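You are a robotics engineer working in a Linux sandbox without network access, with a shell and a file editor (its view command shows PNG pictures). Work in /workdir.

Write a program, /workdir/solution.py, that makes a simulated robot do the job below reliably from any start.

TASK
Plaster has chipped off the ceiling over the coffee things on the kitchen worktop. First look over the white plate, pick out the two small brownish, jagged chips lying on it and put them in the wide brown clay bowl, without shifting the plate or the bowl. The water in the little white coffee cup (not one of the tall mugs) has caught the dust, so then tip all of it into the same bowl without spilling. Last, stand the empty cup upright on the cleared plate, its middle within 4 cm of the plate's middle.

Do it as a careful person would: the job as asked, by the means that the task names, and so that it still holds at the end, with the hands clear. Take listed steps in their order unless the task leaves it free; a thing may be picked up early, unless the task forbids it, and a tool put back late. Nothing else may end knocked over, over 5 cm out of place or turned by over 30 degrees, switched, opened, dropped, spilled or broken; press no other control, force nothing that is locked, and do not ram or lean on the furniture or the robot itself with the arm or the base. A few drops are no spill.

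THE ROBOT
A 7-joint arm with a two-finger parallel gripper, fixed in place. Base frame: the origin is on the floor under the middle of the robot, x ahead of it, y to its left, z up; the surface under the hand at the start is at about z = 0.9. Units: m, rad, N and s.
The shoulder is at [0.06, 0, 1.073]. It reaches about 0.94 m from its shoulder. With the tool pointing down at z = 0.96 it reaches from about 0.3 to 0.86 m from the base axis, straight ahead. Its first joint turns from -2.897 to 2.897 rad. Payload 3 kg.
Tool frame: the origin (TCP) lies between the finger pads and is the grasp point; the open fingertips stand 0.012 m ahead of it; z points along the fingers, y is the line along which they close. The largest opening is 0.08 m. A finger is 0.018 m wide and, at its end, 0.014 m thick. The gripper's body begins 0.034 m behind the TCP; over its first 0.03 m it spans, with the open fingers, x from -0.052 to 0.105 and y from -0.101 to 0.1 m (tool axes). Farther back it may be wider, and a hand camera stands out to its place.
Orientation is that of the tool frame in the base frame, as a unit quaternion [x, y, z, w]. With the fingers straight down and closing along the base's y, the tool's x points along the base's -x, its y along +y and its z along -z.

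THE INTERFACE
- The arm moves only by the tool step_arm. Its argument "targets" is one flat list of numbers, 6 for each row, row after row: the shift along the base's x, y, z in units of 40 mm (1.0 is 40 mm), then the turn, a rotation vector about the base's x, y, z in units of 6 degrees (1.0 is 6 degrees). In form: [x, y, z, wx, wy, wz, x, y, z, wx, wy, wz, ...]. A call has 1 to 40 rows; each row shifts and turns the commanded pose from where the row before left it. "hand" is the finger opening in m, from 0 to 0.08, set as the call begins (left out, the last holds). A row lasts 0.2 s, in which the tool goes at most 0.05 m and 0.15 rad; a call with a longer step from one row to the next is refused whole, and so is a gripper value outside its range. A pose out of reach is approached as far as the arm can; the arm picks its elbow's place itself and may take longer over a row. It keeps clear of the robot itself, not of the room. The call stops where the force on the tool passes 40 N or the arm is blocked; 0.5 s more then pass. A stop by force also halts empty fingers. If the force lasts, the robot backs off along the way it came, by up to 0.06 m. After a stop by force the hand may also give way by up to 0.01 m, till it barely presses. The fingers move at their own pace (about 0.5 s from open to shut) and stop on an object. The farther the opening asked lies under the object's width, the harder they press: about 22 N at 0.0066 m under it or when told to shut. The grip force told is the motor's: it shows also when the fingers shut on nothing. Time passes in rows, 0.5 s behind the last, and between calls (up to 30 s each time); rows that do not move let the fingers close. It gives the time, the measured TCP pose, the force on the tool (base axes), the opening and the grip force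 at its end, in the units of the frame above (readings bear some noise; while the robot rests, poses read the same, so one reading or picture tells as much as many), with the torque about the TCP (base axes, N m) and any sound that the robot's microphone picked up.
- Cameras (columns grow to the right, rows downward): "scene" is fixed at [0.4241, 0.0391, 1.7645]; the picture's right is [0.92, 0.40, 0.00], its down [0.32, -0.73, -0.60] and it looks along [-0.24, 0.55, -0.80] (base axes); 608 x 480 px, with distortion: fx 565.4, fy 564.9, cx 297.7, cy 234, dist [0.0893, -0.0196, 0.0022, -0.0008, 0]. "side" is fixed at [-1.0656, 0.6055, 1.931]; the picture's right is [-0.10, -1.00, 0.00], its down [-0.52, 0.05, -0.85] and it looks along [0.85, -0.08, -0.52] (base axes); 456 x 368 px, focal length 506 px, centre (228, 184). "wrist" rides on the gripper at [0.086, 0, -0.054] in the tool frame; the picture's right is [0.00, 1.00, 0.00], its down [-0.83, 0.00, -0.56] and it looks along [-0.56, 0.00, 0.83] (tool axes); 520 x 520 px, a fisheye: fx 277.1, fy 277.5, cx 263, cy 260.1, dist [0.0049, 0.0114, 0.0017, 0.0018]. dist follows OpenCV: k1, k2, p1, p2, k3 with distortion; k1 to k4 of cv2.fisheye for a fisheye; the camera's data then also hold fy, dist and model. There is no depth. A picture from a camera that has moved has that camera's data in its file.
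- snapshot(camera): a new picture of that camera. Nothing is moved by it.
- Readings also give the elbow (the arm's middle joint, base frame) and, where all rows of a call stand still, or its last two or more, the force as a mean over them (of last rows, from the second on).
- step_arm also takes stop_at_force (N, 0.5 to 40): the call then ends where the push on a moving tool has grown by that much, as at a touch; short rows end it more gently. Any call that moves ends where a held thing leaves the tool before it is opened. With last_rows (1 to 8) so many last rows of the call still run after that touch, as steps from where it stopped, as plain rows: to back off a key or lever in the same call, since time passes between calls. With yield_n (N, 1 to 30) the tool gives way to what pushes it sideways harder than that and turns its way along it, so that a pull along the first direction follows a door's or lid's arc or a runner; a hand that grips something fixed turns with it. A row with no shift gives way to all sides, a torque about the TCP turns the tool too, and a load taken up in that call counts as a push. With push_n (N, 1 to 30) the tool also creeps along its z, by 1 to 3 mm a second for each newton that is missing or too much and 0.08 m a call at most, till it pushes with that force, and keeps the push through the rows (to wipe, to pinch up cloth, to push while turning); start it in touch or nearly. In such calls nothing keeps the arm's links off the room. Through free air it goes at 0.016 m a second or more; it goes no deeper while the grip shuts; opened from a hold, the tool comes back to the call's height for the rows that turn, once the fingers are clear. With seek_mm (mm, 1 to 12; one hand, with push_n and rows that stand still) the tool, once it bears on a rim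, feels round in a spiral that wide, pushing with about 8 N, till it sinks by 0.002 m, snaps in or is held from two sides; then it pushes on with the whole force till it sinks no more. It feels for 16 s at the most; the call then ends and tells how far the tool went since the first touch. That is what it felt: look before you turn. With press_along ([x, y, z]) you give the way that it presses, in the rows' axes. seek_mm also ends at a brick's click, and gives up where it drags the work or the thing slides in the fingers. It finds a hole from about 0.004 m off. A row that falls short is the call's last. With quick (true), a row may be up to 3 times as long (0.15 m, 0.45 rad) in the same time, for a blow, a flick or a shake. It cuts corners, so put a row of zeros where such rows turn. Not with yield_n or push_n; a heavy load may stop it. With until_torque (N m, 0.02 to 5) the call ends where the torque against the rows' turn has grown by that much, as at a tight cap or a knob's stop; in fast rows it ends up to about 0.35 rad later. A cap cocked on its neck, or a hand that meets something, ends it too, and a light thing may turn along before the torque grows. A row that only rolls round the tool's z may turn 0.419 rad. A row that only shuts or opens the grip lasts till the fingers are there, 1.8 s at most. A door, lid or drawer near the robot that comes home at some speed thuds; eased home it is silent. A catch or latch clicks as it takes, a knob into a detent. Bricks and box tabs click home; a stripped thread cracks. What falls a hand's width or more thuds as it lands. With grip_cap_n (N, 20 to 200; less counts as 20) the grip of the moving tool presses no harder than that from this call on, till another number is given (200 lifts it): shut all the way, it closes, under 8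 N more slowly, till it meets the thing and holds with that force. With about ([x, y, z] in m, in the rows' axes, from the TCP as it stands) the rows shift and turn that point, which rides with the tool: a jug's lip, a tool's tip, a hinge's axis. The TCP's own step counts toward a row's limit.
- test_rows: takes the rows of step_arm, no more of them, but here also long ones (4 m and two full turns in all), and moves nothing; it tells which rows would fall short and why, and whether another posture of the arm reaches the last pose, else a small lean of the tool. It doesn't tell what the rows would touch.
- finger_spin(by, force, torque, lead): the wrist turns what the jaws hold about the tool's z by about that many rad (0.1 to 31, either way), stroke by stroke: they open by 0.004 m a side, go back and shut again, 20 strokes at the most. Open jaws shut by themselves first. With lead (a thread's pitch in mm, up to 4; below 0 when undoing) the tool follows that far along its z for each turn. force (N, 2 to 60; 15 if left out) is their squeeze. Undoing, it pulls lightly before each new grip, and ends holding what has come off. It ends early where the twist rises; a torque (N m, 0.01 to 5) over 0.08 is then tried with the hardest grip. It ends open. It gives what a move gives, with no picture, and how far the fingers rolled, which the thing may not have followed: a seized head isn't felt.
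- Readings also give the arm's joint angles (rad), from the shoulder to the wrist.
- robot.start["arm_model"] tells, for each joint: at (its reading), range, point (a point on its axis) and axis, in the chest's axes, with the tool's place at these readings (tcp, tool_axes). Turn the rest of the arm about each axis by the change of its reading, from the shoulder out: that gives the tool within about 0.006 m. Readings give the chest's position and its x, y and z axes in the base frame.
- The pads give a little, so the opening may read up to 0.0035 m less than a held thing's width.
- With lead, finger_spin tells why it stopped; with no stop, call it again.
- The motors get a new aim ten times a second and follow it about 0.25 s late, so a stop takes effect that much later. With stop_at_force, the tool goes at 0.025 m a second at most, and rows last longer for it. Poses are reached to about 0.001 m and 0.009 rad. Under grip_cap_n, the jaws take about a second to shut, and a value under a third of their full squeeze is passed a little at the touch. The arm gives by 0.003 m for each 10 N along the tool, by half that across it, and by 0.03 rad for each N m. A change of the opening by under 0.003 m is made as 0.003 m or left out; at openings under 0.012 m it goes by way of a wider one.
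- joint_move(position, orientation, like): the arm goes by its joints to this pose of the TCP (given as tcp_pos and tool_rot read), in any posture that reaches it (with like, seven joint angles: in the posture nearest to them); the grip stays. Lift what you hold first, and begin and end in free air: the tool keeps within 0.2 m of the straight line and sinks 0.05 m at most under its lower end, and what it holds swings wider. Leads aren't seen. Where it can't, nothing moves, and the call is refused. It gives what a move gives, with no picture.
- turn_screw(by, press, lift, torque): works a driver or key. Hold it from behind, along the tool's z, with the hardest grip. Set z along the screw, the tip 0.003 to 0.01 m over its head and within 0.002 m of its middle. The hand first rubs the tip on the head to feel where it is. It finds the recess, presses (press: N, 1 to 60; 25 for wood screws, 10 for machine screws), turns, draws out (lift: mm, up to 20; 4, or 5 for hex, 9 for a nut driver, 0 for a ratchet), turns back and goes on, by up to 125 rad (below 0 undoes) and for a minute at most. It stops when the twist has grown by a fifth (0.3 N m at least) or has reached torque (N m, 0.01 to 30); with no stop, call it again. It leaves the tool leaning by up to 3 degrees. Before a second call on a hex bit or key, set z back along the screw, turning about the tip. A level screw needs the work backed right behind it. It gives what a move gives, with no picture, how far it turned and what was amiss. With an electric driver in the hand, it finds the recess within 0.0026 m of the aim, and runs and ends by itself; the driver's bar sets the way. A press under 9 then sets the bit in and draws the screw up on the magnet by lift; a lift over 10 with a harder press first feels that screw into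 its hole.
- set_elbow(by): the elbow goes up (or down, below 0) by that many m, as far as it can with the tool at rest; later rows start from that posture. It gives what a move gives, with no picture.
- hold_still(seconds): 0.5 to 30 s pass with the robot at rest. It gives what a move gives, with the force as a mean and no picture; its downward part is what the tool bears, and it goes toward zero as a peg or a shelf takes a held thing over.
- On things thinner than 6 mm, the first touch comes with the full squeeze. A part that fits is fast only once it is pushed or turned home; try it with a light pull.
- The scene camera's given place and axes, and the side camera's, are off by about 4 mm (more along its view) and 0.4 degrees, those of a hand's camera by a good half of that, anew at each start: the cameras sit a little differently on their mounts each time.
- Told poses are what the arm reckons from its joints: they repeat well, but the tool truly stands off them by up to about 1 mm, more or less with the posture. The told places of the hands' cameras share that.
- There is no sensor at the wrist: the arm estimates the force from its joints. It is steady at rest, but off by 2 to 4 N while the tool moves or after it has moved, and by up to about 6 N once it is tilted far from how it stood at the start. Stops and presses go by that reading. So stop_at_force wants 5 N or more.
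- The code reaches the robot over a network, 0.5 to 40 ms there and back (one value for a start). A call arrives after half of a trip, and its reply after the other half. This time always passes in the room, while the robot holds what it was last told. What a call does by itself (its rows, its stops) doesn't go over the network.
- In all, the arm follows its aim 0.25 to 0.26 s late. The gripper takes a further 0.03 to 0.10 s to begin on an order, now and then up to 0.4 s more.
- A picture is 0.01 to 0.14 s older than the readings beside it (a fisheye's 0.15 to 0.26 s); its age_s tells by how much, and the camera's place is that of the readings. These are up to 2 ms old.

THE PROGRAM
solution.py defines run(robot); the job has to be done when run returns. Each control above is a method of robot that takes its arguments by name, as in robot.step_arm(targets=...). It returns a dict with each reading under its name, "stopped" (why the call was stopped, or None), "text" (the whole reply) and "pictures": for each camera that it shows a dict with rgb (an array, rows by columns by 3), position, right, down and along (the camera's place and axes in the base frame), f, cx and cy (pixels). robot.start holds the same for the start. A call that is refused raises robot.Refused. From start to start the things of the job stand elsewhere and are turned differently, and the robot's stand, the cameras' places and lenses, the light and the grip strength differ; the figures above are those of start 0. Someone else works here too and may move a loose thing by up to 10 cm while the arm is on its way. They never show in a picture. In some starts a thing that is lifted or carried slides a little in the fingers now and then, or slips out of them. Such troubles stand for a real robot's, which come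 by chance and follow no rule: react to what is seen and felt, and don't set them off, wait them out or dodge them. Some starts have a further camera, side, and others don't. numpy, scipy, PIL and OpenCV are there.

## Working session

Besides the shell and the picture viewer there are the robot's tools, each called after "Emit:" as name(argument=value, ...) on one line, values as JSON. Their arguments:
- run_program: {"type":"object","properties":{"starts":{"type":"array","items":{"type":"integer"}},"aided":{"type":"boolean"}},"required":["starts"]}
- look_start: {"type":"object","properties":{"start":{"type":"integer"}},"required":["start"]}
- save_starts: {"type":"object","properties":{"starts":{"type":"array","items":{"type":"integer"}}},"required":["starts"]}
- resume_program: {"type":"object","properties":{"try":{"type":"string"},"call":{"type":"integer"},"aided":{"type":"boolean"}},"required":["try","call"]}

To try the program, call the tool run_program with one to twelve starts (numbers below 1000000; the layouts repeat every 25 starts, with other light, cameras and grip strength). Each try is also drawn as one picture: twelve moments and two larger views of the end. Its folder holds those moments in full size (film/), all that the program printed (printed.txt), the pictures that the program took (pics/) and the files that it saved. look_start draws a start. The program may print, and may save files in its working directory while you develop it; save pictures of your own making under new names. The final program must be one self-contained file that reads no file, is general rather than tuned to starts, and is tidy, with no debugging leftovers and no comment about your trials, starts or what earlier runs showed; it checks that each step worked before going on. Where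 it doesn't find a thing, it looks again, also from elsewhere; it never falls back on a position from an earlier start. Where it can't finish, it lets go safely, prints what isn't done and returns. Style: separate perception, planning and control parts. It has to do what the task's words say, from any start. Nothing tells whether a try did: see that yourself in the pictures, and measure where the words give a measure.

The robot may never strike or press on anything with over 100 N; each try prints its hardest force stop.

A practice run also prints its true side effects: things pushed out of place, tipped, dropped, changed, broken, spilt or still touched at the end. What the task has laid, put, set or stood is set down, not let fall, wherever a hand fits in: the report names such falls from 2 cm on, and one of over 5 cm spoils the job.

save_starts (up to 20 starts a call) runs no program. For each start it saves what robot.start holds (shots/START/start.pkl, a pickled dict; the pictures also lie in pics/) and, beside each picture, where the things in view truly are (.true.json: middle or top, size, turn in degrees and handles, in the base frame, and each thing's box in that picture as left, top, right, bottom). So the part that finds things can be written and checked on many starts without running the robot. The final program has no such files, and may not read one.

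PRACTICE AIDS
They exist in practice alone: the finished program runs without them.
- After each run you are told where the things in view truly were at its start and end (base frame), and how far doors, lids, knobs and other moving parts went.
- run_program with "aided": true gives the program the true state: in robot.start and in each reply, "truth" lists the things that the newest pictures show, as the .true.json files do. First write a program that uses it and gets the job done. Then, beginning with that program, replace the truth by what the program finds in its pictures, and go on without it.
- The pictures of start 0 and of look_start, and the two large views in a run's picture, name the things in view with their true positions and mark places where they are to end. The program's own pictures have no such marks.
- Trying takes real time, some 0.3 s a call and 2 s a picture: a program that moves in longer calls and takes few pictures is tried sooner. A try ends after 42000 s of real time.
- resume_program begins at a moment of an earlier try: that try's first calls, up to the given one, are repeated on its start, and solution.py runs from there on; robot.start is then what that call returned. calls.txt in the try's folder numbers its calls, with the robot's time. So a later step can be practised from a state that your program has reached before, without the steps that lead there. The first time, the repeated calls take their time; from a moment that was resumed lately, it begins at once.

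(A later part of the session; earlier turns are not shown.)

```bash
cd /workdir; cat solution.py | sed -n 1,420p
```

```text
"""Clear two plaster chips into the clay bowl, empty the coffee cup there, stand the cup on the plate."""
from contextlib import suppress
from dataclasses import dataclass, replace
from itertools import product

import cv2
import numpy as np
from scipy.spatial import cKDTree
from scipy.spatial.transform import Rotation

# The worktop and the crockery (m); heights count from the floor.
WORKTOP = 0.90
PLATE_RADIUS, PLATE_RIM = 0.095, WORKTOP + 0.017
WELL_RADIUS, WELL_FLOOR, PLATE_SLOPE = 0.054, WORKTOP + 0.008, 0.255
BOWL_RADIUS, BOWL_RIM, BOWL_FLOOR = 0.098, WORKTOP + 0.061, WORKTOP + 0.006
CUP_RADIUS, CUP_FOOT, CUP_HEIGHT, HANDLE_REACH = 0.030, 0.020, 0.052, 0.052
CHIPS, CHIP_HEIGHT = 2, 0.007

# The robot (m).
SHOULDER = np.array([0.06, 0.0, 1.073])
MAST_BEARING = 142          # degrees from the shoulder to the camera mast on the robot's stand
UNDER_MAST_HEAD = 1.13      # tool height at which the wrist passes under the mast's head
FINGERTIP = 0.012
FULL_OPENING = 0.08

UP = np.array([0.0, 0.0, 1.0])
AROUND = np.linspace(0, 2 * np.pi, 90, endpoint=False)


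def heading(angle):
    return np.array([np.cos(angle), np.sin(angle)])


def azimuth(vector):
    return float(np.arctan2(vector[1], vector[0]))


def wrap(angle):
    return (angle + np.pi) % (2 * np.pi) - np.pi


def at(xy, z):
    """Points over xy (one or many) at height z."""
    xy = np.asarray(xy, float)[..., :2]
    return np.concatenate([xy, np.broadcast_to(z, xy.shape[:-1])[..., None]], axis=-1)


def apart(a, b):
    """Level distance between points."""
    return np.linalg.norm(np.asarray(a)[..., :2] - np.asarray(b)[..., :2], axis=-1)


def circle(centre, radius, z):
    return at(centre + radius * heading(AROUND).T, z)


@dataclass
class Pose:
    position: np.ndarray
    rotation: Rotation

    def to_base(self, points):
        return np.asarray(points) @ self.rotation.as_matrix().T + self.position

    def to_local(self, points):
        return (np.asarray(points) - self.position) @ self.rotation.as_matrix()

    def shifted(self, by):
        return Pose(self.position + by, self.rotation)


# ---------------------------------------------------------------- perception

LIGHT, WARM, RED, SEEN = range(4)


class Picture:
    """A calibrated picture, sampled at points of the base frame.

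    Its layers are log brightness, log red over blue, log red over green, and whether a pixel shows the room.
    """

    def __init__(self, data, tool=None, opening=FULL_OPENING, offset=np.zeros(3)):
        self.data = data
        self.tool = tool
        self.position = np.array(data["position"], float)
        self.axes = np.array([data["right"], data["down"], data["along"]], float)
        rgb = cv2.GaussianBlur(np.asarray(data["rgb"], np.float32), (0, 0), 0.7)
        red, green, blue = cv2.split(np.log(rgb + 6))
        seen = (cv2.erode(rgb.max(axis=2), np.ones((3, 3))) > 3).astype(np.float32)
        if tool is not None:
            self._hide_hand(seen, opening)
            self.position += tool.rotation.apply(offset)
        self.layers = cv2.merge([green, red - blue, red - green, seen])

    def _hide_hand(self, seen, opening):
        half = opening / 2
        parts = [[(x, y, z) for x, z in ((0.029, -0.034), (-0.05, -0.034), (0.029, -0.09)) for y in (y0, y0 + 0.04)]
                 for y0 in np.arange(-0.12, 0.1, 0.04)]
        for side in (-1, 1):
            tip = product((-0.012, 0.012), (half - 0.002, half + 0.016), (FINGERTIP + 0.002, -0.012))
            root = product((-0.012, 0.016), (half + 0.01, half + 0.036), (-0.034,))
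            parts.append([(x, side * y, z) for x, y, z in (*tip, *root)])
        for part in parts:
            corners = self.project(self.tool.to_base(part)).round().astype(np.int32)
            cv2.fillConvexPoly(seen, cv2.convexHull(corners), 0)

    def project(self, points):
        x, y, z = np.moveaxis((np.asarray(points) - self.position) @ self.axes.T, -1, 0)
        k = self.data.get("dist")
        if self.data.get("model") == "fisheye":
            r = np.hypot(x, y) + 1e-9
            angle = np.arctan2(r, z)
            scale = angle * np.polyval([*k[3::-1], 1], angle ** 2) / r
            u, v = x * scale, y * scale
        else:
            depth = np.maximum(z, 0.7 * np.hypot(x, y) + 1e-6)
            u, v = x / depth, y / depth
            if k is not None:
                r2 = u * u + v * v
                scale = np.polyval([k[4], k[1], k[0], 1], r2)
                u, v = (u * scale + 2 * k[2] * u * v + k[3] * (r2 + 2 * u * u),
                        v * scale + 2 * k[3] * u * v + k[2] * (r2 + 2 * v * v))
        f = self.data["f"]
        return np.stack([f * u + self.data["cx"], self.data.get("fy", f) * v + self.data["cy"]], axis=-1)

    def rays(self):
        """Direction of each pixel of the hand camera's fisheye, in the base frame."""
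        rows, columns = np.indices(self.layers.shape[:2])
        u, v = (columns - self.data["cx"]) / self.data["f"], (rows - self.data["cy"]) / self.data["fy"]
        angles = np.linspace(0, 1.6, 200)
        r = np.hypot(u, v) + 1e-9
        angle = np.interp(r, angles * np.polyval([*self.data["dist"][3::-1], 1], angles ** 2), angles)
        return np.dstack([u / r * np.sin(angle), v / r * np.sin(angle), np.cos(angle)]) @ self.axes

    def sample(self, points):
        """The layers at a two-dimensional array of points, as [layer, row, column]."""
        pixels = self.project(points).astype(np.float32)
        values = cv2.remap(self.layers, pixels, None, cv2.INTER_LINEAR, borderMode=cv2.BORDER_REPLICATE)
        inside = ((pixels > 0) & (pixels < np.array(self.layers.shape[1::-1]) - 1)).all(axis=-1)
        values[..., SEEN] = inside & (values[..., SEEN] > 0.99)
        return np.moveaxis(values, -1, 0).copy()


def grid(centre, half, step):
    ticks = np.arange(-round(half / step), round(half / step) + 1) * step
    return np.stack(np.meshgrid(centre[0] + ticks, centre[1] + ticks), axis=-1)


def ramp(value, low, high):
    return np.clip((value - low) / (high - low), 0, 1)


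def white(layers):
    return ramp(layers[WARM], 0.55, 0.35) * ramp(layers[LIGHT], 3.3, 3.8) * layers[SEEN]


def clay(layers):
    return ramp(layers[RED], 0.30, 0.40) * ramp(layers[WARM], 0.45, 0.65) * layers[SEEN]


@dataclass
class Vessel:
    """A round thing: its edges are (radius, layer, sign of the outward change), its scores the least that count."""
    name: str
    rim: float
    colour: object
    edges: tuple
    step: float
    far_score: float
    close_score: float


PLATE = Vessel("plate", PLATE_RIM, white, ((PLATE_RADIUS, WARM, 1),), 0.003, 0.5, 0.25)
BOWL = Vessel("bowl", BOWL_RIM, clay, ((BOWL_RADIUS, RED, -1),), 0.004, 0.27, 0.05)
CUP = Vessel("cup", WORKTOP + CUP_HEIGHT, white,
             ((CUP_RADIUS + 0.001, LIGHT, -1), (CUP_RADIUS - 0.003, LIGHT, 1)), 0.0015, 0.3, 0.2)


def likeness(picture, vessel, places):
    """For each place of a grid, how well the vessel's rim and colour show around it (0 to 1)."""
    layers = picture.sample(at(places, vessel.rim))
    outer = vessel.edges[0][0]
    offsets = grid((0, 0), outer + 2 * vessel.step, vessel.step)
    radius = np.linalg.norm(offsets, axis=-1) + 1e-9
    seen = cv2.erode(layers[SEEN], np.ones((5, 5)))
    score = 0
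    for edge, layer, sign in vessel.edges:
        smooth = cv2.GaussianBlur(layers[layer], (0, 0), 0.7)
        slope = np.array(np.gradient(smooth)[::-1])
        slope *= seen / (np.hypot(*slope) + 0.025)
        ring = np.exp(-0.5 * ((radius - edge) / (0.7 * vessel.step)) ** 2)
        for axis in range(2):
            score += sign * cv2.filter2D(slope[axis], -1, ring * offsets[..., axis] / radius / ring.sum())
    disc = radius < 0.85 * outer
    colour = cv2.filter2D(vessel.colour(layers), -1, disc / disc.sum())
    return np.maximum(score / len(vessel.edges), 0) * colour


def spot(pictures, vessel, centre, half):
    """Likely places of a vessel within a square, best first, as (score, place)."""
    places = grid(centre, half + vessel.edges[0][0], vessel.step)
    score = np.mean([likeness(picture, vessel, places) for picture in pictures], axis=0)
    peaks = (score == cv2.dilate(score, np.ones((25, 25)))) & (score > 0.05)
    return sorted(zip(score[peaks], places[peaks]), key=lambda found: -found[0])


def trace_rim(picture, vessel, centre):
    """Fit a circle to the rim near a rough centre: (centre, radius, share of the rim that shows on it)."""
    radius, rays = vessel.edges[0][0], heading(AROUND).T
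    design = np.column_stack([rays, np.ones(len(rays))])
    pitch = vessel.step / 6
    for reach in (12, 8):
        along = np.arange(-reach - 4, reach + 5) * pitch
        strength, seen = 0, True
        for edge, layer, sign in vessel.edges:
            layers = picture.sample(at(centre + rays[:, None] * (edge + along)[:, None], vessel.rim))
            strength += sign * np.gradient(cv2.GaussianBlur(layers[layer], (0, 0), 1.5, sigmaY=0.5), axis=1)[:, 4:-4]
            seen &= layers[SEEN].all(axis=1)
        miss = along[4:-4][strength.argmax(axis=1)]
        usable = seen & (strength.max(axis=1) > 0.008)
        if usable.mean() < 0.3:
            return centre, radius, 0.0
        weight = usable.astype(float)
        for _ in range(10):
            fit = np.linalg.lstsq(design * weight[:, None], miss * weight, rcond=None)[0]
            error = miss - design @ fit
            weight = usable / (1 + (error / (3 * pitch)) ** 2)
        centre = centre + fit[:2]
    return centre, radius + fit[2], float(np.mean(usable & (abs(error) < 5 * pitch)))


def measure(picture, vessel, near):
    """(centre, radius) of a vessel in a close picture, or None if it doesn't show near that place."""
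    for score, rough in spot([picture], vessel, near, 0.12)[:1]:
        centre, radius, share = trace_rim(picture, vessel, rough)
        if score > vessel.close_score and share > 0.35 and abs(radius / vessel.edges[0][0] - 1) < 0.08:
            return centre, radius
    return None


def camera_offset(views, near):
    """Mounting error of the hand camera (tool axes) from two views of the plate with the hand turned half round."""
    rims = [measure(view, PLATE, near) for view in views]
    if None in rims or apart(rims[0][0], rims[1][0]) > 0.02:
        return None
    stretch = PLATE_RADIUS / np.mean([radius for _, radius in rims]) - 1
    a, b = (centre + (centre - view.position[:2]) * stretch for (centre, _), view in zip(rims, views))
    return views[0].tool.rotation.inv().apply(at((b - a) / 2, stretch * (views[0].position[2] - PLATE_RIM)))


def plate_colour(picture, plate):
    """The layers of plain white, as this camera shows it."""
    return np.median(picture.sample(at(grid(plate, 0.035, 0.003), WELL_FLOOR)), axis=(1, 2))


@dataclass
class Chip:
    centre: np.ndarray
    outline: np.ndarray

    @property
    def width(self):
        return np.ptp(self.outline @ heading(AROUND), axis=0).min()


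def find_chips(picture, plain, centre, radius, floor, least_area=50e-6):
    """Small brown patches within a radius of the centre, on a surface at the given height."""
    step = 0.0006
    places = grid(centre, radius + 0.02, step)
    layers = picture.sample(at(places, floor + CHIP_HEIGHT / 2))
    light, warm, red = (cv2.GaussianBlur(layers[k], (0, 0), 1) - plain[k] for k in (LIGHT, WARM, RED))
    brown = (abs(warm - 0.33) < 0.17) & (red > 0.03) & (red < 0.075 + 0.4 * warm) & (light < -0.1) & (layers[SEEN] > 0)
    speck = cv2.getStructuringElement(cv2.MORPH_ELLIPSE, (7, 7))
    count, labels = cv2.connectedComponents(cv2.morphologyEx(brown.astype(np.uint8), cv2.MORPH_OPEN, speck))
    chips = []
    for label in range(1, count):
        patch = places[labels == label]
        middle = patch.mean(axis=0)
        sized = least_area < len(patch) * step ** 2 < 450e-6 and apart(patch, middle).max() < 0.02
        if sized and apart(middle, centre) < radius:
            chips.append(Chip(middle, cv2.convexHull(patch.astype(np.float32))[:, 0]))
    return chips


def wood_around(picture, plain, place):
    """Share of the ground around a place that is bare wooden worktop."""
    layers = picture.sample(at(place + np.multiply.outer((0.017, 0.022), heading(AROUND).T), WORKTOP))
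    warm, red = layers[WARM] - plain[WARM], layers[RED] - plain[RED]
    return float(np.mean((warm > 0.5) & (red < 0.45 * warm) & (layers[SEEN] > 0)))


def shows_water(picture, cup, rim):
    """Whether the inside of the cup is bluer at the bottom than just under the rim."""
    bottom = picture.sample(at(grid(cup, 0.012, 0.001), rim - 0.04))
    wall = picture.sample(circle(cup, CUP_RADIUS - 0.004, rim - 0.009)[None])
    tint = np.median(bottom, axis=(1, 2)) - np.median(wall, axis=(1, 2))
    return tint[WARM] + 2 * tint[RED] < -0.06


def find_handle(picture, cup, rim):
    """Direction of the cup's handle: the white spoke that stands out most from the ground on both its sides."""
    bearings = np.radians(np.arange(0, 360, 2))
    out, across = heading(bearings).T[:, None], heading(bearings + np.pi / 2).T[:, None]
    spokes = cup + out * np.linspace(CUP_RADIUS + 0.005, HANDLE_REACH - 0.004, 12)[:, None]
    middle, *sides = (picture.sample(at(spokes + across * side, rim - 0.008)) for side in (0, -0.006, 0.006))
    steps = np.array([(middle - side) * side[SEEN] for side in sides])
    ridge, groove = np.maximum(steps.min(axis=0), 0), np.maximum(-steps.max(axis=0), 0)
    score = np.minimum((ridge[WARM] + groove[WARM] + 0.7 * ridge[LIGHT]) * white(middle), 0.5).mean(axis=1)
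    score = np.convolve(np.r_[score[-2:], score, score[:2]], np.ones(5) / 5, "valid")
    return bearings[score.argmax()]


def standing_things(reference, others, centre):
    """Points on whatever stands up from the worktop, by matching a picture with others at a range of heights."""
    def standardise(image):
        image = image - cv2.blur(image, (7, 7))
        return image / (np.sqrt(np.maximum(cv2.blur(image * image, (7, 7)), 0)) + 0.01)

    rays = reference.rays()
    light = standardise(reference.layers[..., LIGHT])
    heights = np.arange(WORKTOP - 0.1, WORKTOP + 0.22, 0.005)
    scores = []
    for z in heights:
        points = reference.position + rays * ((z - reference.position[2]) / np.minimum(rays[..., 2:], -0.1))
        matches = []
        for other in others:
            layers = other.sample(points)
            matches.append(cv2.blur(light * standardise(layers[LIGHT]) * layers[SEEN], (7, 7)))
        scores.append(np.sort(matches, axis=0)[-2:].mean(axis=0))
    scores = np.array(scores)
    top, z = scores.max(axis=0), heights[scores.argmax(axis=0)]
    rival = np.where(abs(heights[:, None, None] - z) > 0.018, scores, -1).max(axis=0)
    points = reference.position + rays * ((z - reference.position[2]) / np.minimum(rays[..., 2], -0.1))[..., None]
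    sure = (top > 0.45) & (top - rival > 0.12) & (cv2.erode(reference.layers[..., SEEN], np.ones((9, 9))) > 0)
    points = points[sure & (z > WORKTOP + 0.03) & (z < heights[-2]) & (apart(points, centre) < 0.6)]
    cells, counts = np.unique((points / 0.012).round(), axis=0, return_counts=True)
    points = cells[counts >= 8] * 0.012
    return points[cKDTree(points).query_ball_point(points, 0.03, return_length=True) >= 5]



# ------------------------------------------------------------------ planning

TRAVEL = WORKTOP + 0.13             # tool height at which the hand passes over cups, mugs and the bowl
CARRY = BOWL_RIM + 0.045            # and at which a chip clears the bowl's rim, however it hangs
GRIP_DEPTH = 0.022                  # of the finger pads under the cup's rim: as deep as the palm allows
TWISTS = np.radians(np.arange(80, 371, 5))      # hand yaws the last joint allows, counted from the arm's bearing
POUR_TWISTS = np.radians([95, 85, 105, 120, 135, 265, 280, 295, 310])
TILTS = np.radians(np.arange(0, 126, 5))        # of the cup as it pours
ANY_LEAN = (0.0, -0.2, 0.2, -0.4)
HAND_BOXES = np.array([                         # low and high corners in the tool frame, without the fingers
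    [[-0.032, -0.102, -0.100], [0.032, 0.102, -0.034]],
    [[0.060, -0.016, -0.075], [0.105, 0.016, -0.040]],
    [[-0.052, -0.016, -0.064], [-0.030, 0.016, -0.034]],
    [[-0.046, -0.050, -0.160], [0.046, 0.050, -0.100]],
    [[-0.055, -0.090, -0.290], [0.055, 0.090, -0.160]],
])


def bearing(position):
    return azimuth(np.asarray(position)[:2] - SHOULDER[:2])


def hand_pose(position, yaw, lean=0.0, roll=0.0):
    """Fingers down with the camera side toward yaw; a lean lowers the camera side, a roll one finger."""
    return Pose(np.asarray(position, float), Rotation.from_euler("ZXY", [yaw, np.pi + roll, -lean]))


def hand_angles(pose):
    """Yaw, lean and roll of a hand pose, the yaw unwound into the range of the last joint."""
    x, y, z = pose.rotation.as_matrix().T
    seam = bearing(pose.position) + np.pi / 4
    yaw = seam + (azimuth(y) + np.pi / 2 - seam) % (2 * np.pi)
    return np.array([yaw, np.arctan2(-x[2], -z[2]), -np.arcsin(y[2])])


def twist(pose):
    return hand_angles(pose)[0] - bearing(pose.position)


def overhead(pose, z=TRAVEL):
    return Pose(at(pose.position, max(pose.position[2], z)), pose.rotation)


def between(start, goal, shares):
    a, b = (np.r_[pose.position, hand_angles(pose)] for pose in (start, goal))
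    return [hand_pose(point[:3], *point[3:]) for point in a + np.outer(shares, b - a)]


def straight_path(start, goal, stride, turn):
    """Poses from start to goal that begin and end gently, no farther apart than stride (m) and turn (rad)."""
    length = np.linalg.norm(goal.position - start.position)
    angle = np.linalg.norm(hand_angles(goal) - hand_angles(start))
    count = int(np.ceil(1.5 * max(length / stride, angle / turn, 0.5)))
    shares = np.arange(1, count + 1) / count
    return between(start, goal, shares ** 2 * (3 - 2 * shares))


def in_reach(pose):
    """Whether the wrist, 0.207 m behind the tool and 0.088 m beside its axis, is within the arm's span."""
    x, y, z = pose.to_local(SHOULDER)
    return np.hypot(np.hypot(x, y) - 0.088, z + 0.207) < 0.703


def approachable(pose):
    """Whether the arm can hold the pose and come down on it from travel height."""
    return TWISTS[0] - 0.05 <= twist(pose) <= TWISTS[-1] + 0.05 and in_reach(pose) and in_reach(overhead(pose))


def clearance(pose, obstacles):
    """Least distance from the hand and wrist (not the fingers) to the obstacle points."""
    gaps = abs(pose.to_local(obstacles)[:, None] - HAND_BOXES.mean(axis=1)) - np.ptp(HAND_BOXES, axis=1) / 2
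    distance = np.linalg.norm(np.maximum(gaps, 0), axis=2) + np.minimum(gaps.max(axis=2), 0)
    return distance.min(initial=1.0)


def lifted_clear(pose, obstacles, gap):
    """The pose, raised as far as it takes for the hand and wrist to clear the worktop and the obstacles."""
    lowest = pose.to_base([corner for box in HAND_BOXES for corner in product(*box.T)])[:, 2].min()
```

```bash
cd /workdir; sed -n 420,800p solution.py
```

```text
    lowest = pose.to_base([corner for box in HAND_BOXES for corner in product(*box.T)])[:, 2].min()
    pose = pose.shifted(max(WORKTOP + 0.02 + gap - lowest, 0) * UP)
    while clearance(pose, obstacles) < gap:
        pose = pose.shifted(0.001 * UP)
    return pose


def crowding(pose, obstacles, wanted=0.03):
    """Cost of a pose for coming closer to things than wanted."""
    gap = clearance(pose, obstacles)
    return 10 * max(0.0, 1 - gap / wanted) + 30 * (gap < 0.001)


def effort(now, pose):
    """Cost of a pose for the turn that it takes and for bringing the last joint near an end."""
    cramp = max(0.0, abs(twist(pose) - TWISTS.mean()) - np.radians(110))
    return 0.3 * abs(hand_angles(pose)[0] - hand_angles(now)[0]) + 3 * cramp


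def cheapest(options):
    """The plans of (cost, plan) pairs, the cheapest first."""
    return [plan for _, plan in sorted(options, key=lambda option: option[0])]


class Layout:
    """Where things were last seen."""

    def __init__(self):
        self.place = {}
        self.others = np.empty((0, 3))

    def ground(self, points):
        """Height of the plate, or of the worktop beside it, under the points."""
        radius = apart(points, self.place["plate"])
        return np.where(radius < PLATE_RADIUS, WELL_FLOOR + PLATE_SLOPE * np.maximum(radius - WELL_RADIUS, 0), WORKTOP)

    def standing(self, vessel):
        """The vessel with its rim as high as it is at its place."""
        if vessel.name == "cup" and "cup" in self.place:
            return replace(vessel, rim=float(self.ground(self.place["cup"])) + CUP_HEIGHT)
        return vessel

    def add_others(self, points):
        """Keep the points that belong to none of the job's vessels, as columns down to the worktop."""
        for name, radius in (("plate", PLATE_RADIUS), ("bowl", BOWL_RADIUS), ("cup", HANDLE_REACH)):
            points = points[apart(points, self.place[name]) > radius + 0.02]
        columns = np.concatenate([points - UP * drop for drop in np.arange(0, 0.2, 0.024)])
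        self.others = np.unique(columns[columns[:, 2] > WORKTOP + 0.02].round(3), axis=0)

    def rim(self, vessel):
        """Points round the top of a vessel, and wherever the cup's handle may be."""
        place, z = self.place[vessel.name], self.standing(vessel).rim
        points = circle(place, vessel.edges[0][0] + 0.002, z)
        return np.concatenate([points, circle(place, HANDLE_REACH, z - 0.004)]) if vessel is CUP else points

    def obstacles(self, without=()):
        vessels = [vessel for vessel in (PLATE, BOWL, CUP) if vessel.name in self.place and vessel not in without]
        return np.concatenate([self.others, *map(self.rim, vessels)])


def facing_out(degrees, radius, z, lean=0.0):
    """The hand at that bearing and distance from the shoulder, with its camera on the inner side."""
    out = np.radians(degrees)
    return hand_pose(at(SHOULDER[:2] + radius * heading(out), z), out + np.pi, lean)


def plan_lookouts(near, lean=0.3):
    """Viewpoints high up, close to the robot and clear of its mast; the nearest to a place is first."""
    poses = [facing_out(degrees, 0.42, WORKTOP + 0.33, lean) for degrees in (75, 45, 15, -15)]
    return cheapest((apart(pose.position, near), pose) for pose in poses)


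def plan_round_mast():
    """Waypoints that free a forearm caught behind the robot's mast: out round it, and back inside it."""
    outside, inside = [(-17, 0.48), (8, 0.5), (33, 0.45)], [(turn, 0.15) for turn in (33, 0, -33, -66)]
    return [facing_out(MAST_BEARING + turn, radius, UNDER_MAST_HEAD) for turn, radius in outside + inside]


def plan_survey(centre):
    """Viewpoints in a cross on the robot's side of the centre, looking outward; the middle one is last."""
    out = bearing(centre)
    middle = at(centre - 0.09 * heading(out), WORKTOP + 0.32)
    side, rise = at(0.07 * heading(out + np.pi / 2), 0.0), at(0.03 * heading(out), 0.04)
    return [hand_pose(middle + shift, out + np.pi, np.radians(25)) for shift in (side, rise, -side, -rise, 0)]


def plan_plate_views(plate):
    """Two looks at the plate with the hand turned half round between them."""
    yaws = bearing(plate) + np.radians([270, 90])
    return [hand_pose(at(plate - 0.03 * heading(yaw), TRAVEL + 0.01), yaw) for yaw in yaws]


def plan_route(now, goal, layout):
    """Waypoints to the goal: none, unless the hand has to do its turning over the plate for lack of room."""
    def room(route):
        poses = [pose for leg in zip([now, *route], route) for pose in between(*leg, np.linspace(0.1, 0.9, 9))]
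        return min(0.02, *(clearance(pose, layout.others) for pose in poses))

    middle = at(layout.place["plate"], goal.position[2])
    over_plate = [hand_pose(middle, bearing(middle) + twist(pose), *hand_angles(pose)[1:]) for pose in (now, goal)]
    return max([goal], [*over_plate, goal], key=room)


def plan_over(target, z, now, obstacles, ahead=0.0, leans=ANY_LEAN):
    """Poses with a target that far ahead of the fingers on the camera side, best first."""
    for lean in leans:
        options = []
        for yaw in bearing(target) + TWISTS:
            pose = hand_pose(at(target - ahead * heading(yaw), z), yaw, lean)
            if approachable(pose):
                options.append((crowding(pose, obstacles) + effort(now, pose), pose))
        if options:
            return cheapest(options)
    return []


def plan_sweep(layout):
    """Viewpoints that show the worktop all round the plate and the bowl."""
    plate, bowl = layout.place["plate"], layout.place["bowl"]
    views = [hand_pose(at(place, TRAVEL), bearing(place) + np.radians(turn))
             for place in ((plate + bowl) / 2, plate, bowl - 0.04 * heading(bearing(bowl))) for turn in (100, 190, 280)]
    return [pose for pose in views if approachable(pose) and clearance(pose, layout.others) > 0.02]


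def fingertips(opening):
    """Corners of the fingers' ends in the tool frame."""
    corners = product((-0.009, 0.009), (-1, 1), (0, 0.013))
    return np.array([(x, side * (opening / 2 + y), FINGERTIP) for x, side, y in corners])


def grounded(place, yaw, lean, opening, layout):
    """The hand with the middle of its fingertips over a place and their lowest corner on the ground."""
    pose = hand_pose(at(place, 0.0), yaw, lean)
    pose = pose.shifted(-pose.rotation.apply([0, 0, FINGERTIP]))
    tips = pose.to_base(fingertips(opening))
    return pose.shifted((layout.ground(tips) - tips[:, 2]).max() * UP)


def treads_on(chips, pose, opening):
    """Whether the fingers would come down on one of these chips, or shut on it."""
    outlines = (abs(pose.to_local(at(chip.outline, pose.position[2]))) for chip in chips)
    return any(((points[:, 0] < 0.013) & (points[:, 1] < opening / 2 + 0.018)).any() for points in outlines)


def plan_chip_grasps(chip, neighbours, margin, now, layout):
    """(pose, opening) pairs that close across the chip's narrow side, with the fingertips on level ground.

    Where the palm needs room, the hand leans away.
    """
    obstacles, options = layout.obstacles(), []
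    placings = ((0.0, 0.0), (-0.003, 0.0), (0.003, 0.0), (0.004, -0.2), (0.005, -0.38))
    for yaw, (shift, lean) in product(bearing(chip.centre) + TWISTS, placings):
        across = heading(yaw - np.pi / 2)
        spread = (chip.outline - chip.centre) @ across
        centre = chip.centre + across * (spread.max() + spread.min()) / 2 + shift * heading(yaw)
        opening = np.ptp(spread) + margin
        pose = grounded(centre, yaw, lean, opening, layout)
        uneven = np.ptp(layout.ground(np.vstack([pose.to_base(fingertips(opening))[:, :2], chip.centre])))
        if uneven < 0.0006 and approachable(pose) and clearance(pose, obstacles) > 0.001:
            misfit = 4 * (opening + uneven) + 0.3 * abs(shift) + 0.02 * abs(lean) + treads_on(neighbours, pose, opening)
            options.append((1000 * misfit + crowding(pose, obstacles, 0.012) + effort(now, pose), (pose, opening)))
    return cheapest(options)


def plan_rakes(chip, neighbours, now, layout):
    """Paths on which the shut fingers sweep a chip from the outer part of the plate to its flat middle."""
    outward, obstacles, options = chip.centre - layout.place["plate"], layout.obstacles(), []
    if not 0.025 < np.linalg.norm(outward) < PLATE_RADIUS:
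        return []
    for turn, (facing, lean) in product((0, -0.25, 0.25, -0.5, 0.5), ((0, -0.25), (np.pi, 0.25))):
        back = azimuth(outward) + turn
        behind = ((chip.outline - chip.centre) @ heading(back)).max() + 0.02
        places = chip.centre + np.outer(np.arange(behind, 0.038 - outward @ heading(back), -0.003), heading(back))
        path = [grounded(place, back + facing, lean, 0.0, layout) for place in places]
        path = [overhead(pose, max(later.position[2] for later in path[k:])) for k, pose in enumerate(path)]
        if all(approachable(pose) and clearance(pose, obstacles) > 0.003 for pose in path):
            tightest = max(crowding(pose, obstacles, 0.012) for pose in path)
            misfit = 10 * abs(turn) + 30 * treads_on(neighbours, path[0], 0.0)
            options.append((misfit + tightest + effort(now, path[0]), path))
    return cheapest(options)


def plan_release(lying, now, layout):
    """Poses with the fingers deep in the bowl, beside the chips lying there, and the palm just clear of its rim."""
    bowl = layout.place["bowl"]
    spots = bowl + grid((0, 0), 0.018, 0.006).reshape(-1, 2)
    room = np.min([apart(spots, chip.centre) for chip in lying] + [np.full(len(spots), 0.03)], axis=0)
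    stretch = np.maximum(apart(spots, SHOULDER) - 0.755, 0)
    best = spots[np.argmax(room - 0.3 * apart(spots, bowl) - stretch)]
    poses = plan_over(best, BOWL_RIM - 0.032, now, layout.obstacles(without=(BOWL,)))
    return [lifted_clear(pose, layout.rim(BOWL), 0.0035) for pose in poses[:1]]


def plan_cup_grasps(handle, now, layout):
    """Grasps across the cup from above, the handle clear of the fingers and of the lip that will pour."""
    place = at(layout.place["cup"], layout.standing(CUP).rim - GRIP_DEPTH)
    obstacles, options = layout.obstacles(without=(CUP,)), []
    for yaw, lean in product(bearing(place) + TWISTS, (12, 6, 0)):
        off = np.degrees(abs(wrap(handle - yaw)))
        pose = hand_pose(place, yaw, np.radians(lean))
        if (off < 52 or 128 < off < 150) and approachable(pose):
            tips = pose.to_base(list(product((-0.012, 0.012), (-0.057, 0.057), (FINGERTIP,))))
            snag = (tips[:, 2] < layout.ground(tips) + 0.004).any()
            misfit = (off / 50) ** 2 + (12 - lean) / 4 + 8 * snag
            options.append((misfit + crowding(pose, obstacles, 0.025) + effort(now, pose), pose))
    return cheapest(options)


def pouring_pose(lip, yaw, lean, tilt, bowl):
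    """The hand's pose with the cup, gripped at that lean, tipped away from the camera side about its lip.

    It is raised where the cup's foot would come near the wall of the bowl.
    """
    in_tool = hand_pose(np.zeros(3), 0.0, lean).to_local
    pose = hand_pose(lip, yaw, lean - tilt)
    pose = pose.shifted(-pose.rotation.apply(in_tool([-CUP_RADIUS, 0, GRIP_DEPTH])))
    foot = pose.to_base(in_tool(circle(np.zeros(2), CUP_FOOT, GRIP_DEPTH - CUP_HEIGHT)))
    wall = np.interp(apart(foot, bowl) ** 2, (0, BOWL_RADIUS ** 2), (BOWL_FLOOR, BOWL_RIM))
    return pose.shifted(max((wall + 0.008 - foot[:, 2]).max(), 0) * UP)


def plan_pours(lean, layout):
    """Pouring paths, one pose for each of TILTS, with the lip as low over the bowl as the hand allows."""
    bowl, rim, others = layout.place["bowl"], layout.rim(BOWL), layout.obstacles(without=(CUP, BOWL))
    options = []
    for turn, nearer in product(POUR_TWISTS, (0.01, 0.025, 0.04)):
        yaw = bearing(bowl) + turn
        lip = bowl + 0.015 * heading(yaw) - nearer * heading(bearing(bowl))
        heights = BOWL_RIM + 0.04 * np.maximum(1 - TILTS / 0.7, 0)
        path = [lifted_clear(pouring_pose(at(lip, z), yaw, lean, tilt, bowl), rim, 0.011)
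                for z, tilt in zip(heights, TILTS)]
        if all(in_reach(pose) and in_reach(overhead(pose)) for pose in path):
            tightest = max(crowding(pose, others) for pose in path[::3])
            options.append((tightest + abs(turn - POUR_TWISTS[0]) + 40 * nearer, path))
    return cheapest(options)


# ------------------------------------------------------------------- control

MOST_ROWS = 40
FINE_STEP, FINE_OPENING = 0.0031, 0.012     # the least change of the opening, and the least opening set directly


class Trouble(Exception):
    """A step can't be done."""


class Slipped(Trouble):
    """The held thing has left the fingers."""


@dataclass
class Hold:
    """Where a thing was gripped, the opening then, and the opening under which it is gone."""
    grasp: Pose
    opening: float
    least_opening: float


class Arm:
    """Moves the hand, and keeps the newest readings."""

    def __init__(self, robot):
        self.robot = robot
        self.reading = robot.start
        self.hold = None
        self.quick_jaws = False
        self.camera_offset = np.zeros(3)

    @property
    def pose(self):
        return Pose(np.array(self.reading["tcp_pos"], float), Rotation.from_quat(self.reading["tool_rot"]))

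    @property
    def opening(self):
        return self.reading["gripper_width"]

    @property
    def has_slid(self):
        """Whether the fingers bear on another part of the held thing than they gripped."""
        return abs(self.opening - self.hold.opening) > 0.001

    def picture(self, camera="wrist"):
        data = self.robot.snapshot(camera=camera)["pictures"][camera]
        return Picture(data, self.pose, self.opening, self.camera_offset) if camera == "wrist" else Picture(data)

    def _rows(self, poses):
        return [float(value) for a, b in zip([self.pose, *poses], poses) for value in (
            *(b.position - a.position) / 0.04, *(b.rotation * a.rotation.inv()).as_rotvec() / np.radians(6))]

    def can_follow(self, poses):
        return "fall short" not in self.robot.test_rows(targets=self._rows(poses))["text"]

    def is_at(self, goal):
        return (np.linalg.norm(self.pose.position - goal.position) < 0.005
                and (goal.rotation * self.pose.rotation.inv()).magnitude() < 0.05)

    def follow(self, poses, **options):
        """One row for each pose; tells whether they all ran."""
        for begin in range(0, len(poses), MOST_ROWS):
            self.reading = self.robot.step_arm(targets=self._rows(poses[begin:begin + MOST_ROWS]), **options)
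            if self.hold and self.opening < self.hold.least_opening:
                self.hold = None
                raise Slipped("it keeps slipping out of the fingers")
            if self.reading["stopped"]:
                return False
        return True

    def move(self, goal, gently=False, **options):
        """A straight move that ends at rest, so that a picture taken next matches the readings."""
        stride, turn = (0.022, 0.11) if gently else (0.045, 0.13)
        for _ in range(4):
            path = straight_path(self.pose, goal, stride, turn)
            if len(path) > MOST_ROWS - 2:
                self.move(path[len(path) // 2], gently, **options)
                continue
            self.follow(path + [goal] * 2, **options)
            if self.is_at(goal):
                return
        raise Trouble("the arm doesn't get where it has to go")

    def swing(self, goal):
        """Through free air by the joints, to arrive with the elbow upright; tells whether there was a way."""
        upright = [bearing(goal.position), -0.6, 0.0, 2.3, 0.0, 1.1, float(np.pi - twist(goal))]
        with suppress(self.robot.Refused):
            self.reading = self.robot.joint_move(position=goal.position.tolist(),
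                                                 orientation=goal.rotation.as_quat().tolist(), like=upright)
        return self.is_at(goal)

    def rise(self, z=TRAVEL):
        if self.pose.position[2] < z - 0.006:
            self.move(overhead(self.pose, z), gently=True)

    def lower(self, goal, overshoot=0.0, creep=0.009):
        """Feel the way down to the goal, or that far past it; gives the height over the goal where this ended.

        From the creep height on it goes a millimetre a row. The force reading drifts while the arm moves,
        so an early stop counts only if it comes again.
        """
        stop = np.inf
        for _ in range(5):
            height = self.pose.position[2] - goal.position[2]
            heights = np.r_[np.arange(height - 0.005, creep, -0.005), np.arange(min(creep, height), -overshoot, -0.001)]
            free = self.follow([goal.shifted(UP * z) for z in (*heights, -overshoot)], stop_at_force=5)
            height = self.pose.position[2] - goal.position[2]
            if free or height < 0.002 or abs(height - stop) < 0.002:
                break
            creep, stop = max(creep, height + 0.004), height
            self.follow([self.pose.shifted(0.004 * UP)] * 2)
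        return height

    def grip(self, force, least_opening, lift=(0,) * 6):
        """Shut the fingers with that force, then pass those heights; tells whether something that wide is held."""
        grasp = self.pose
        poses = [grasp.shifted(z * UP) for z in lift]
        self.follow(poses, hand=0.0, grip_cap_n=force)
        if self.reading["gripper_force"] < force / 2:
            self.follow(poses[-1:] * 3, hand=0.0)
        if self.opening > least_opening:
            self.hold = Hold(grasp, self.opening, least_opening)
        return self.hold is not None

    def try_jaws(self, force):
        """Shut the empty hand to learn whether that force cap slows it; weak jaws shut at full speed regardless."""
        self.open(FULL_OPENING)
        began = self.reading["time"]
        self.follow([self.pose], hand=0.0, grip_cap_n=force)
        self.quick_jaws = self.reading["time"] - began < 2.3
        self.open(FULL_OPENING)

    def pinch(self, force, least_opening):
        """Grip a flat, brittle thing and lift it before it can roll and jam on the ground; tells whether it is held.

        Quick jaws would strike it, so they close in by small steps until they touch.
        """
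        if self.quick_jaws:
            steps = max(int((self.opening - FINE_OPENING) / FINE_STEP), 1)
            for opening in np.linspace(self.opening, FINE_OPENING, steps + 1)[1:]:
                if self.reading["gripper_force"] < 4:
                    self.follow([self.pose] * 2, hand=float(opening))
        return self.grip(force, least_opening, lift=(0, 0.006, 0.013, 0.02, 0.02))
```

```bash
cd /workdir; sed -n 800,1150p solution.py
```

```text
        return self.grip(force, least_opening, lift=(0, 0.006, 0.013, 0.02, 0.02))

    def open(self, opening):
        self.hold = None
        self.follow([self.pose] * 3, hand=opening)

    def tip(self, path, seconds):
        """Slowly along a pouring path, wait at its end, and come back higher up; tells whether the end was reached."""
        slow = [pose for leg in zip(path, path[1:]) for pose in between(*leg, (1 / 3, 2 / 3, 1))]
        reached = self.follow(slow) and self.is_at(path[-1])
        if reached:
            self.reading = self.robot.hold_still(seconds=seconds)
        last = int(np.argmin([(pose.rotation * self.pose.rotation.inv()).magnitude() for pose in path]))
        back = [overhead(pose) for pose in path[last::-1]]
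        self.move(back[0], gently=True)
        self.follow(back)
        self.move(back[-1], gently=True)
        return reached


# ------------------------------------------------------------------- the job

CHIP_FORCE, CUP_FORCE = 20, 30      # N; plaster crumbles in a hard grip


def first(plans, trouble):
    if not plans:
        raise Trouble(trouble)
    return plans[0]


class Job:
    def __init__(self, robot):
        self.arm = Arm(robot)
        self.layout = Layout()
        self.fixed_cameras = [name for name in robot.start["pictures"] if name != "wrist"]
        self.plain = None           # the plate's white in the hand camera
        self.cup_lean = None        # of the hand against the cup, while it has it
        self.pours = 0

    # Getting about and looking

    @property
    def has_cup(self):
        return self.arm.hold is not None and self.cup_lean is not None

    def travel(self, goal, **options):
        """Straight up out of the crockery, or down below the wall cupboards, and only then across."""
        self.arm.rise(goal.position[2])
        if self.arm.pose.position[2] > TRAVEL + 0.02:
            self.arm.move(Pose(at(self.arm.pose.position, TRAVEL), self.arm.pose.rotation), gently=self.has_cup)
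        for waypoint in plan_route(self.arm.pose, goal, self.layout):
            self.arm.move(waypoint, gently=self.has_cup, **options)

    def get_ready(self):
        """From whatever posture the arm is in to a lookout."""
        lookout = plan_lookouts(self.arm.pose.position)[0]
        if not self.arm.swing(lookout) and self.arm.can_follow(plan_round_mast()):
            for pose in plan_round_mast():
                self.arm.move(pose, gently=True)
            self.arm.move(lookout, gently=True)
            self.arm.swing(lookout)

    def stand_back(self, pose):
        """Out from under the wall cupboards, and only then up to a lookout."""
        self.arm.rise()
        if apart(self.arm.pose.position, SHOULDER) > apart(pose.position, SHOULDER) + 0.01:
            self.arm.move(Pose(at(pose.position, self.arm.pose.position[2]), self.arm.pose.rotation), gently=True)
        self.arm.move(pose, gently=True)

    def lookouts(self):
        """Pictures from ever more places: the fixed cameras, then the hand camera from high up."""
        for camera in self.fixed_cameras:
            yield self.arm.picture(camera)
        yield self.arm.picture()
        for pose in plan_lookouts(self.arm.pose.position, self.cup_lean if self.has_cup else 0.3):
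            self.stand_back(pose)
            yield self.arm.picture()
            yield self.arm.picture(self.fixed_cameras[0])

    def search(self, vessel, refuted=()):
        """Note the rough place of a vessel: anywhere in reach, but not on other things or where it wasn't."""
        for picture in self.lookouts():
            for score, place in spot([picture], vessel, SHOULDER, 0.85):
                new = all(apart(place, wrong) > 0.02 for wrong in (*refuted, *self.layout.others))
                if score > vessel.far_score and 0.3 < apart(place, SHOULDER) < 0.9 and new:
                    self.layout.place[vessel.name] = place
                    return place
        raise Trouble(f"the {vessel.name} is nowhere to be seen")

    def sight(self, picture, vessel):
        """Note the exact place of a vessel from a close picture; tells whether it shows."""
        rim = measure(picture, self.layout.standing(vessel), self.layout.place[vessel.name])
        if rim is not None:
            self.layout.place[vessel.name] = rim[0]
        return rim is not None

    def still_there(self, vessel, tolerance, place):
        return self.sight(self.arm.picture(), vessel) and apart(self.layout.place[vessel.name], place) < tolerance

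    def look_at(self, vessel, ahead, **options):
        """Bring the hand over a vessel until a picture shows it there; gives that picture."""
        missed = []
        for _ in range(6):
            aim = self.layout.place[vessel.name]
            leans = (self.cup_lean,) if self.has_cup else ANY_LEAN
            poses = plan_over(aim, TRAVEL, self.arm.pose, self.layout.others, ahead, leans)
            self.travel(first(poses, f"the {vessel.name} is out of reach"), **options)
            picture = self.arm.picture()
            if not self.sight(picture, vessel):
                self.search(vessel, refuted=missed)
                missed.append(aim)
            elif apart(self.layout.place[vessel.name], aim) < 0.025:
                return picture
        raise Trouble(f"the {vessel.name} doesn't show from close by")

    def survey(self):
        """Find the vessels, map what else stands around, and calibrate the hand camera on the plate."""
        self.get_ready()
        views = []
        for pose in plan_survey(self.search(PLATE)):
            self.arm.move(pose)
            views.append(self.arm.picture())
        for vessel in (PLATE, BOWL, CUP):
            self.search(vessel)
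        self.layout.add_others(standing_things(views[-1], views[:-1], self.layout.place["plate"]))
        for _ in range(3):
            pair = []
            for pose in plan_plate_views(self.layout.place["plate"]):
                self.arm.move(pose)
                pair.append(self.arm.picture())
            offset = camera_offset(pair, self.layout.place["plate"])
            if offset is not None:
                self.sight(pair[1], PLATE)
                self.plain = plate_colour(pair[1], self.layout.place["plate"])
                self.arm.camera_offset = offset
                return
            self.search(PLATE)
        raise Trouble("the plate doesn't show from close by")

    # The chips

    def chips_on_plate(self):
        """The chips on the plate, from its middle outward."""
        picture, plate = self.look_at(PLATE, 0.03), self.layout.place["plate"]
        chips = find_chips(picture, self.plain, plate, PLATE_RADIUS, WELL_FLOOR)
        return sorted(chips, key=lambda chip: apart(chip.centre, plate))

    def chips_in_bowl(self):
        picture = self.look_at(BOWL, 0.015)
        return find_chips(picture, self.plain, self.layout.place["bowl"], 0.07, BOWL_FLOOR)

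    def chips_on_worktop(self, centre, radius, least_wood):
        picture = self.arm.picture()
        return [chip for chip in find_chips(picture, self.plain, centre, radius, WORKTOP)
                if wood_around(picture, self.plain, chip.centre) > least_wood
                and apart(self.layout.others, chip.centre).min(initial=1.0) > 0.03]

    def stray_chips(self):
        """A chip that has come to lie on the worktop; it has to show again from right above."""
        for view in plan_sweep(self.layout):
            self.travel(view, hand=FULL_OPENING)
            for chip in self.chips_on_worktop(view.position, 0.22, 0.55):
                for pose in plan_over(chip.centre, TRAVEL, self.arm.pose, self.layout.others, 0.04)[:1]:
                    self.travel(pose)
                    chips = self.chips_on_worktop(chip.centre, 0.01, 0.4)
                    if chips:
                        return chips
        return []

    def reach_for(self, chip, pose, opening):
        """Bring the open fingers to just above a pose by a chip; tells whether the chip still lies there.

        From so low down a chip may show as a mere sliver.
        """
        self.travel(overhead(pose), hand=opening)
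        self.arm.move(pose.shifted(0.04 * UP))
        floor = float(self.layout.ground(chip.centre))
        return bool(find_chips(self.arm.picture(), self.plain, chip.centre, 0.006, floor, least_area=15e-6))

    def rake(self, chip, path):
        """Feel the shut fingers down behind a chip, and sweep them along just over the plate."""
        if self.reach_for(chip, path[0], 0.05):
            self.arm.open(0.0)
            over_plate = apart(path[0].position, self.layout.place["plate"]) < PLATE_RADIUS
            height = max(self.arm.lower(path[0], overshoot=0.004 if over_plate else -0.0015), -0.0005) + 0.001
            self.arm.follow([pose.shifted(height * UP) for pose in path[:1] * 2 + path], stop_at_force=12)

    def pick_chip(self, chip, neighbours, spare):
        """Pinch a chip, or first rake it to where the fingers can stand beside it; tells whether it is held."""
        margin = max(0.012, 0.024 - chip.width) + spare
        grasps = plan_chip_grasps(chip, neighbours, margin, self.arm.pose, self.layout)
        if not grasps or grasps[0][1] > chip.width + margin + 0.0015:
            for path in plan_rakes(chip, neighbours, self.arm.pose, self.layout):
                self.rake(chip, path)
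                return False
        grasp, opening = first(grasps, "a chip lies out of reach")
        standing = self.reach_for(chip, grasp, opening) and self.arm.lower(grasp, overshoot=0.004) < 0.002
        if standing and self.arm.pinch(CHIP_FORCE, 0.001):
            self.arm.rise(CARRY)
            return True
        return False

    def lay_chip(self, lying):
        """Lower the held chip into the bowl as far as the hand fits, and let go."""
        for _ in range(4):
            bowl = self.layout.place["bowl"]
            goal = first(plan_release(lying, self.arm.pose, self.layout), "the bowl is out of reach")
            self.travel(overhead(goal, CARRY))
            if self.still_there(BOWL, 0.01, bowl) and self.arm.lower(goal, creep=0.016) < 0.016:
                self.arm.open(0.03)
                return
            lying = self.chips_in_bowl()
        raise Trouble("the hand doesn't get into the bowl")

    def clear_plate(self):
        """Move chips until the plate is bare and the bowl has them all."""
        self.arm.try_jaws(CHIP_FORCE)
        misses = laid = 0
        for _ in range(16):
            lying, chips = self.chips_in_bowl(), self.chips_on_plate()
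            if not chips and len(lying) < CHIPS:
                chips = self.stray_chips()
            if not chips:
                # Two chips that touch show as one.
                if len(lying) >= CHIPS or lying and laid >= CHIPS:
                    return
                raise Trouble("a chip is nowhere to be seen")
            chip = chips.pop(misses // 2 % len(chips))
            try:
                if self.pick_chip(chip, chips, 0.002 * (misses % 3)):
                    self.lay_chip(lying)
                    misses, laid = 0, laid + 1
                else:
                    misses += 1
            except Slipped:
                print("A chip slipped out of the fingers.")
        raise Trouble("a chip can't be picked up")

    # The cup

    def pick_cup(self, picture):
        """Grip the cup that the picture shows and lift it; tells whether it is held."""
        handle = find_handle(picture, self.layout.place["cup"], self.layout.standing(CUP).rim)
        grasp = first(plan_cup_grasps(handle, self.arm.pose, self.layout), "the cup is out of reach")
        self.travel(overhead(grasp))
        self.arm.move(grasp.shifted(0.05 * UP))
        if not self.still_there(CUP, 0.005, grasp.position):
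            return False
        if self.arm.lower(grasp) < 0.004 and self.arm.grip(CUP_FORCE, 0.05):
            self.cup_lean = hand_angles(self.arm.pose)[1]
            self.arm.rise()
            return True
        self.arm.open(FULL_OPENING)
        return False

    def pour(self, fussy):
        """Tip the held cup out over the bowl. If fussy, give up on a grip that has slid; tells whether it poured."""
        for _ in range(4):
            paths = plan_pours(self.cup_lean, self.layout)
            bowl = self.layout.place["bowl"]
            if fussy and self.arm.has_slid:
                return False
            self.travel(overhead(first(paths, "the bowl is out of reach")[0]))
            if not self.still_there(BOWL, 0.012, bowl):
                self.look_at(BOWL, 0.03)
                continue
            path = first(list(filter(self.arm.can_follow, paths)), "the arm can't tip the cup over the bowl")
            self.travel(overhead(path[0]))
            self.arm.move(path[0], gently=True)
            if fussy and self.arm.has_slid:
                return False
            if self.arm.tip(path, seconds=3):
                self.pours += 1
                return True
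        raise Trouble("the arm can't tip the cup over the bowl")

    def set_down(self, goal):
        """Feel the held thing down at the goal, though it may hang lower by now, and let go."""
        self.arm.lower(goal, overshoot=0.012, creep=0.028)
        self.arm.open(FULL_OPENING if self.has_cup else 0.03)

    def put_back(self):
        grasp = self.arm.hold.grasp
        self.travel(overhead(grasp))
        self.set_down(grasp)

    def stand_cup(self):
        """Set the held cup down in the middle of the plate."""
        for _ in range(4):
            self.look_at(PLATE, 0.04)
            poses = plan_over(self.layout.place["plate"], WELL_FLOOR + CUP_HEIGHT - GRIP_DEPTH, self.arm.pose,
                              self.layout.obstacles(without=(CUP,)), leans=(self.cup_lean,))
            goal = first(poses, "the plate is out of reach")
            self.travel(overhead(goal))
            self.arm.move(goal.shifted(0.05 * UP), gently=True)
            if self.still_there(PLATE, 0.012, goal.position):
                self.layout.place["cup"] = goal.position[:2]
                self.set_down(goal)
                return
        raise Trouble("the plate doesn't stay in place")

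    def empty_cup(self):
        """Handle the cup until it is seen standing empty on the plate."""
        for attempt in range(8):
            self.cup_lean = None
            picture = self.look_at(CUP, 0.05, hand=FULL_OPENING)
            cup = self.layout.place["cup"]
            wet = shows_water(picture, cup, self.layout.standing(CUP).rim) or self.pours == 0
            if not wet and apart(cup, self.layout.place["plate"]) < 0.025:
                return
            if wet and self.pours >= 3:
                raise Trouble("the cup still seems to hold water")
            try:
                if not self.pick_cup(picture):
                    continue
                if not wet or self.pour(fussy=attempt < 4):
                    self.stand_cup()
                else:
                    self.put_back()
            except Slipped:
                print("The cup slipped out of the fingers" + (", and water may be spilt." if wet else "."))
                self.layout.place["cup"] = self.arm.pose.position[:2]
                self.arm.open(FULL_OPENING)
        raise Trouble("the cup doesn't come to stand empty on the plate")

    # Finishing

    def withdraw(self):
        """Put back what is still held, and take the hand away."""
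        if self.arm.hold:
            self.put_back()
        self.stand_back(plan_lookouts(self.arm.pose.position)[0])


def run(robot):
    job = Job(robot)
    steps = [(job.survey, "looking over the worktop"),
             (job.clear_plate, "putting the chips in the bowl"),
             (job.empty_cup, "emptying the cup and standing it on the plate")]
    try:
        while steps:
            steps[0][0]()
            steps.pop(0)
    except (Trouble, robot.Refused) as trouble:
        print(f"Stopped: {trouble}. Not done: {', '.join(name for _, name in steps)}.")
    try:
        job.withdraw()
    except (Trouble, robot.Refused) as trouble:
        print(f"The hand isn't clear: {trouble}.")
```

```bash
cd /workdir; ls runs/070_start700; ls runs/070_start700/film; ls runs/070_start700/pics | tail -20; cat runs/070_start700/printed.txt; tail -30 runs/070_start700/calls.txt | cut -c1-160
```

```text
calls.txt
film
film.png
pics
printed.txt
solution.py
00_0s.png
01_10s.png
02_11s.png
03_37s.png
04_50s.png
05_71s.png
06_85s.png
07_106s.png
08_118s.png
09_146s.png
10_169s.png
11_193s.png
054_wrist.json
054_wrist.png
061_wrist.json
061_wrist.png
067_wrist.json
067_wrist.png
070_wrist.json
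070_wrist.png
072_wrist.json
072_wrist.png
078_wrist.json
078_wrist.png
087_wrist.json
087_wrist.png
123_wrist.json
123_wrist.png
126_wrist.json
126_wrist.png
132_wrist.json
132_wrist.png
83 134.8 s test_rows
84 134.8 s test_rows
85 134.8 s test_rows
86 134.8 s test_rows
87 134.9 s test_rows
88 134.9 s test_rows
89 134.9 s test_rows
90 134.9 s test_rows
91 134.9 s test_rows
92 134.9 s test_rows
93 136.1 s step_arm
94 137.8 s step_arm
95 146.3 s step_arm
96 153.8 s step_arm
97 157.4 s hold_still
98 158.5 s step_arm
99 164.2 s step_arm
100 165.3 s step_arm
101 168.9 s step_arm
102 168.9 s snapshot
103 170.5 s step_arm
104 172.0 s step_arm
105 172.0 s snapshot
106 179.8 s step_arm
107 181.2 s step_arm
108 183.5 s step_arm
109 185.1 s step_arm
110 185.1 s snapshot
111 188.2 s step_arm
112 192.6 s step_arm
```

```bash
cd /workdir; for s in 700 701 702 703 704 705 706 707 708 709 710 711; do echo "== $s"; cat runs/070_start$s/printed.txt; wc -l < runs/070_start$s/calls.txt; done; ls dev; grep -rn "heard" runs/07[0-9]_start703/* -l | head
```

```text
== 700
112
== 701
110
== 702
105
== 703
132
== 704
120
== 705
108
== 706
107
== 707
115
== 708
109
== 709
113
== 710
108
== 711
107
base.py
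bowls.py
build.sh
c703.py
cam.py
crops.py
cups.pkl
cups.py
data.py
e1.py
e2.py
e3.py
e4.py
e5.py
e6.py
e7.py
ed.py
final.py
kin.py
lg.sh
mont.py
p1.py
p10.py
p11.py
p12.py
p13.py
p14.py
p15.py
p16.py
p17.py
p18.py
p19.py
p2.py
p20.py
p21.py
p22.py
p23.py
p3.py
p4.py
p5.py
p6.py
p7.py
p8.py
p9.py
p_att.py
p_common.py
picks.py
pin.sh
pk.py
pv.sh
seq.py
sol.py
sum.py
summ.py
t1.py
t14.py
t15.py
t16.py
t17.py
t18.py
t19.py
t2.py
t20.py
t21.py
t22.py
t23.py
t24.py
t25.py
t26.py
t27.py
t3.py
t4.py
t5.py
t6.py
t7.py
t8.py
t9.py
```

```bash
cd /workdir; cat > dev/verify.py <<'EOF'
"""Montage per run: the program's last pictures, cropped round the bowl and round the plate."""
import sys, glob, os, json
import numpy as np, cv2
tag = sys.argv[1]; out = sys.argv[2]
tiles=[]
for d in sorted(glob.glob(f'runs/{tag}_start*')):
    if len(sys.argv)>3 and d[-3:] not in sys.argv[3].split(','): continue
    pics = sorted(glob.glob(d+'/pics/*_wrist.png'))
    row=[cv2.imread(p) for p in pics[-3:]]
    im=np.hstack(row)
    cv2.putText(im,d[-3:],(5,25),0,0.9,(0,255,255),2)
    tiles.append(im)
cv2.imwrite(out,np.vstack(tiles))
EOF
python dev/verify.py 070 /tmp/v1.png 700,701,702; python -c "
import cv2,glob
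print(cv2.imread('/workdir/runs/070_start700/film/11_193s.png').shape, cv2.imread('/workdir/runs/070_start700/film.png').shape)"
```

```text
(400, 640, 3) (1000, 1280, 3)
```

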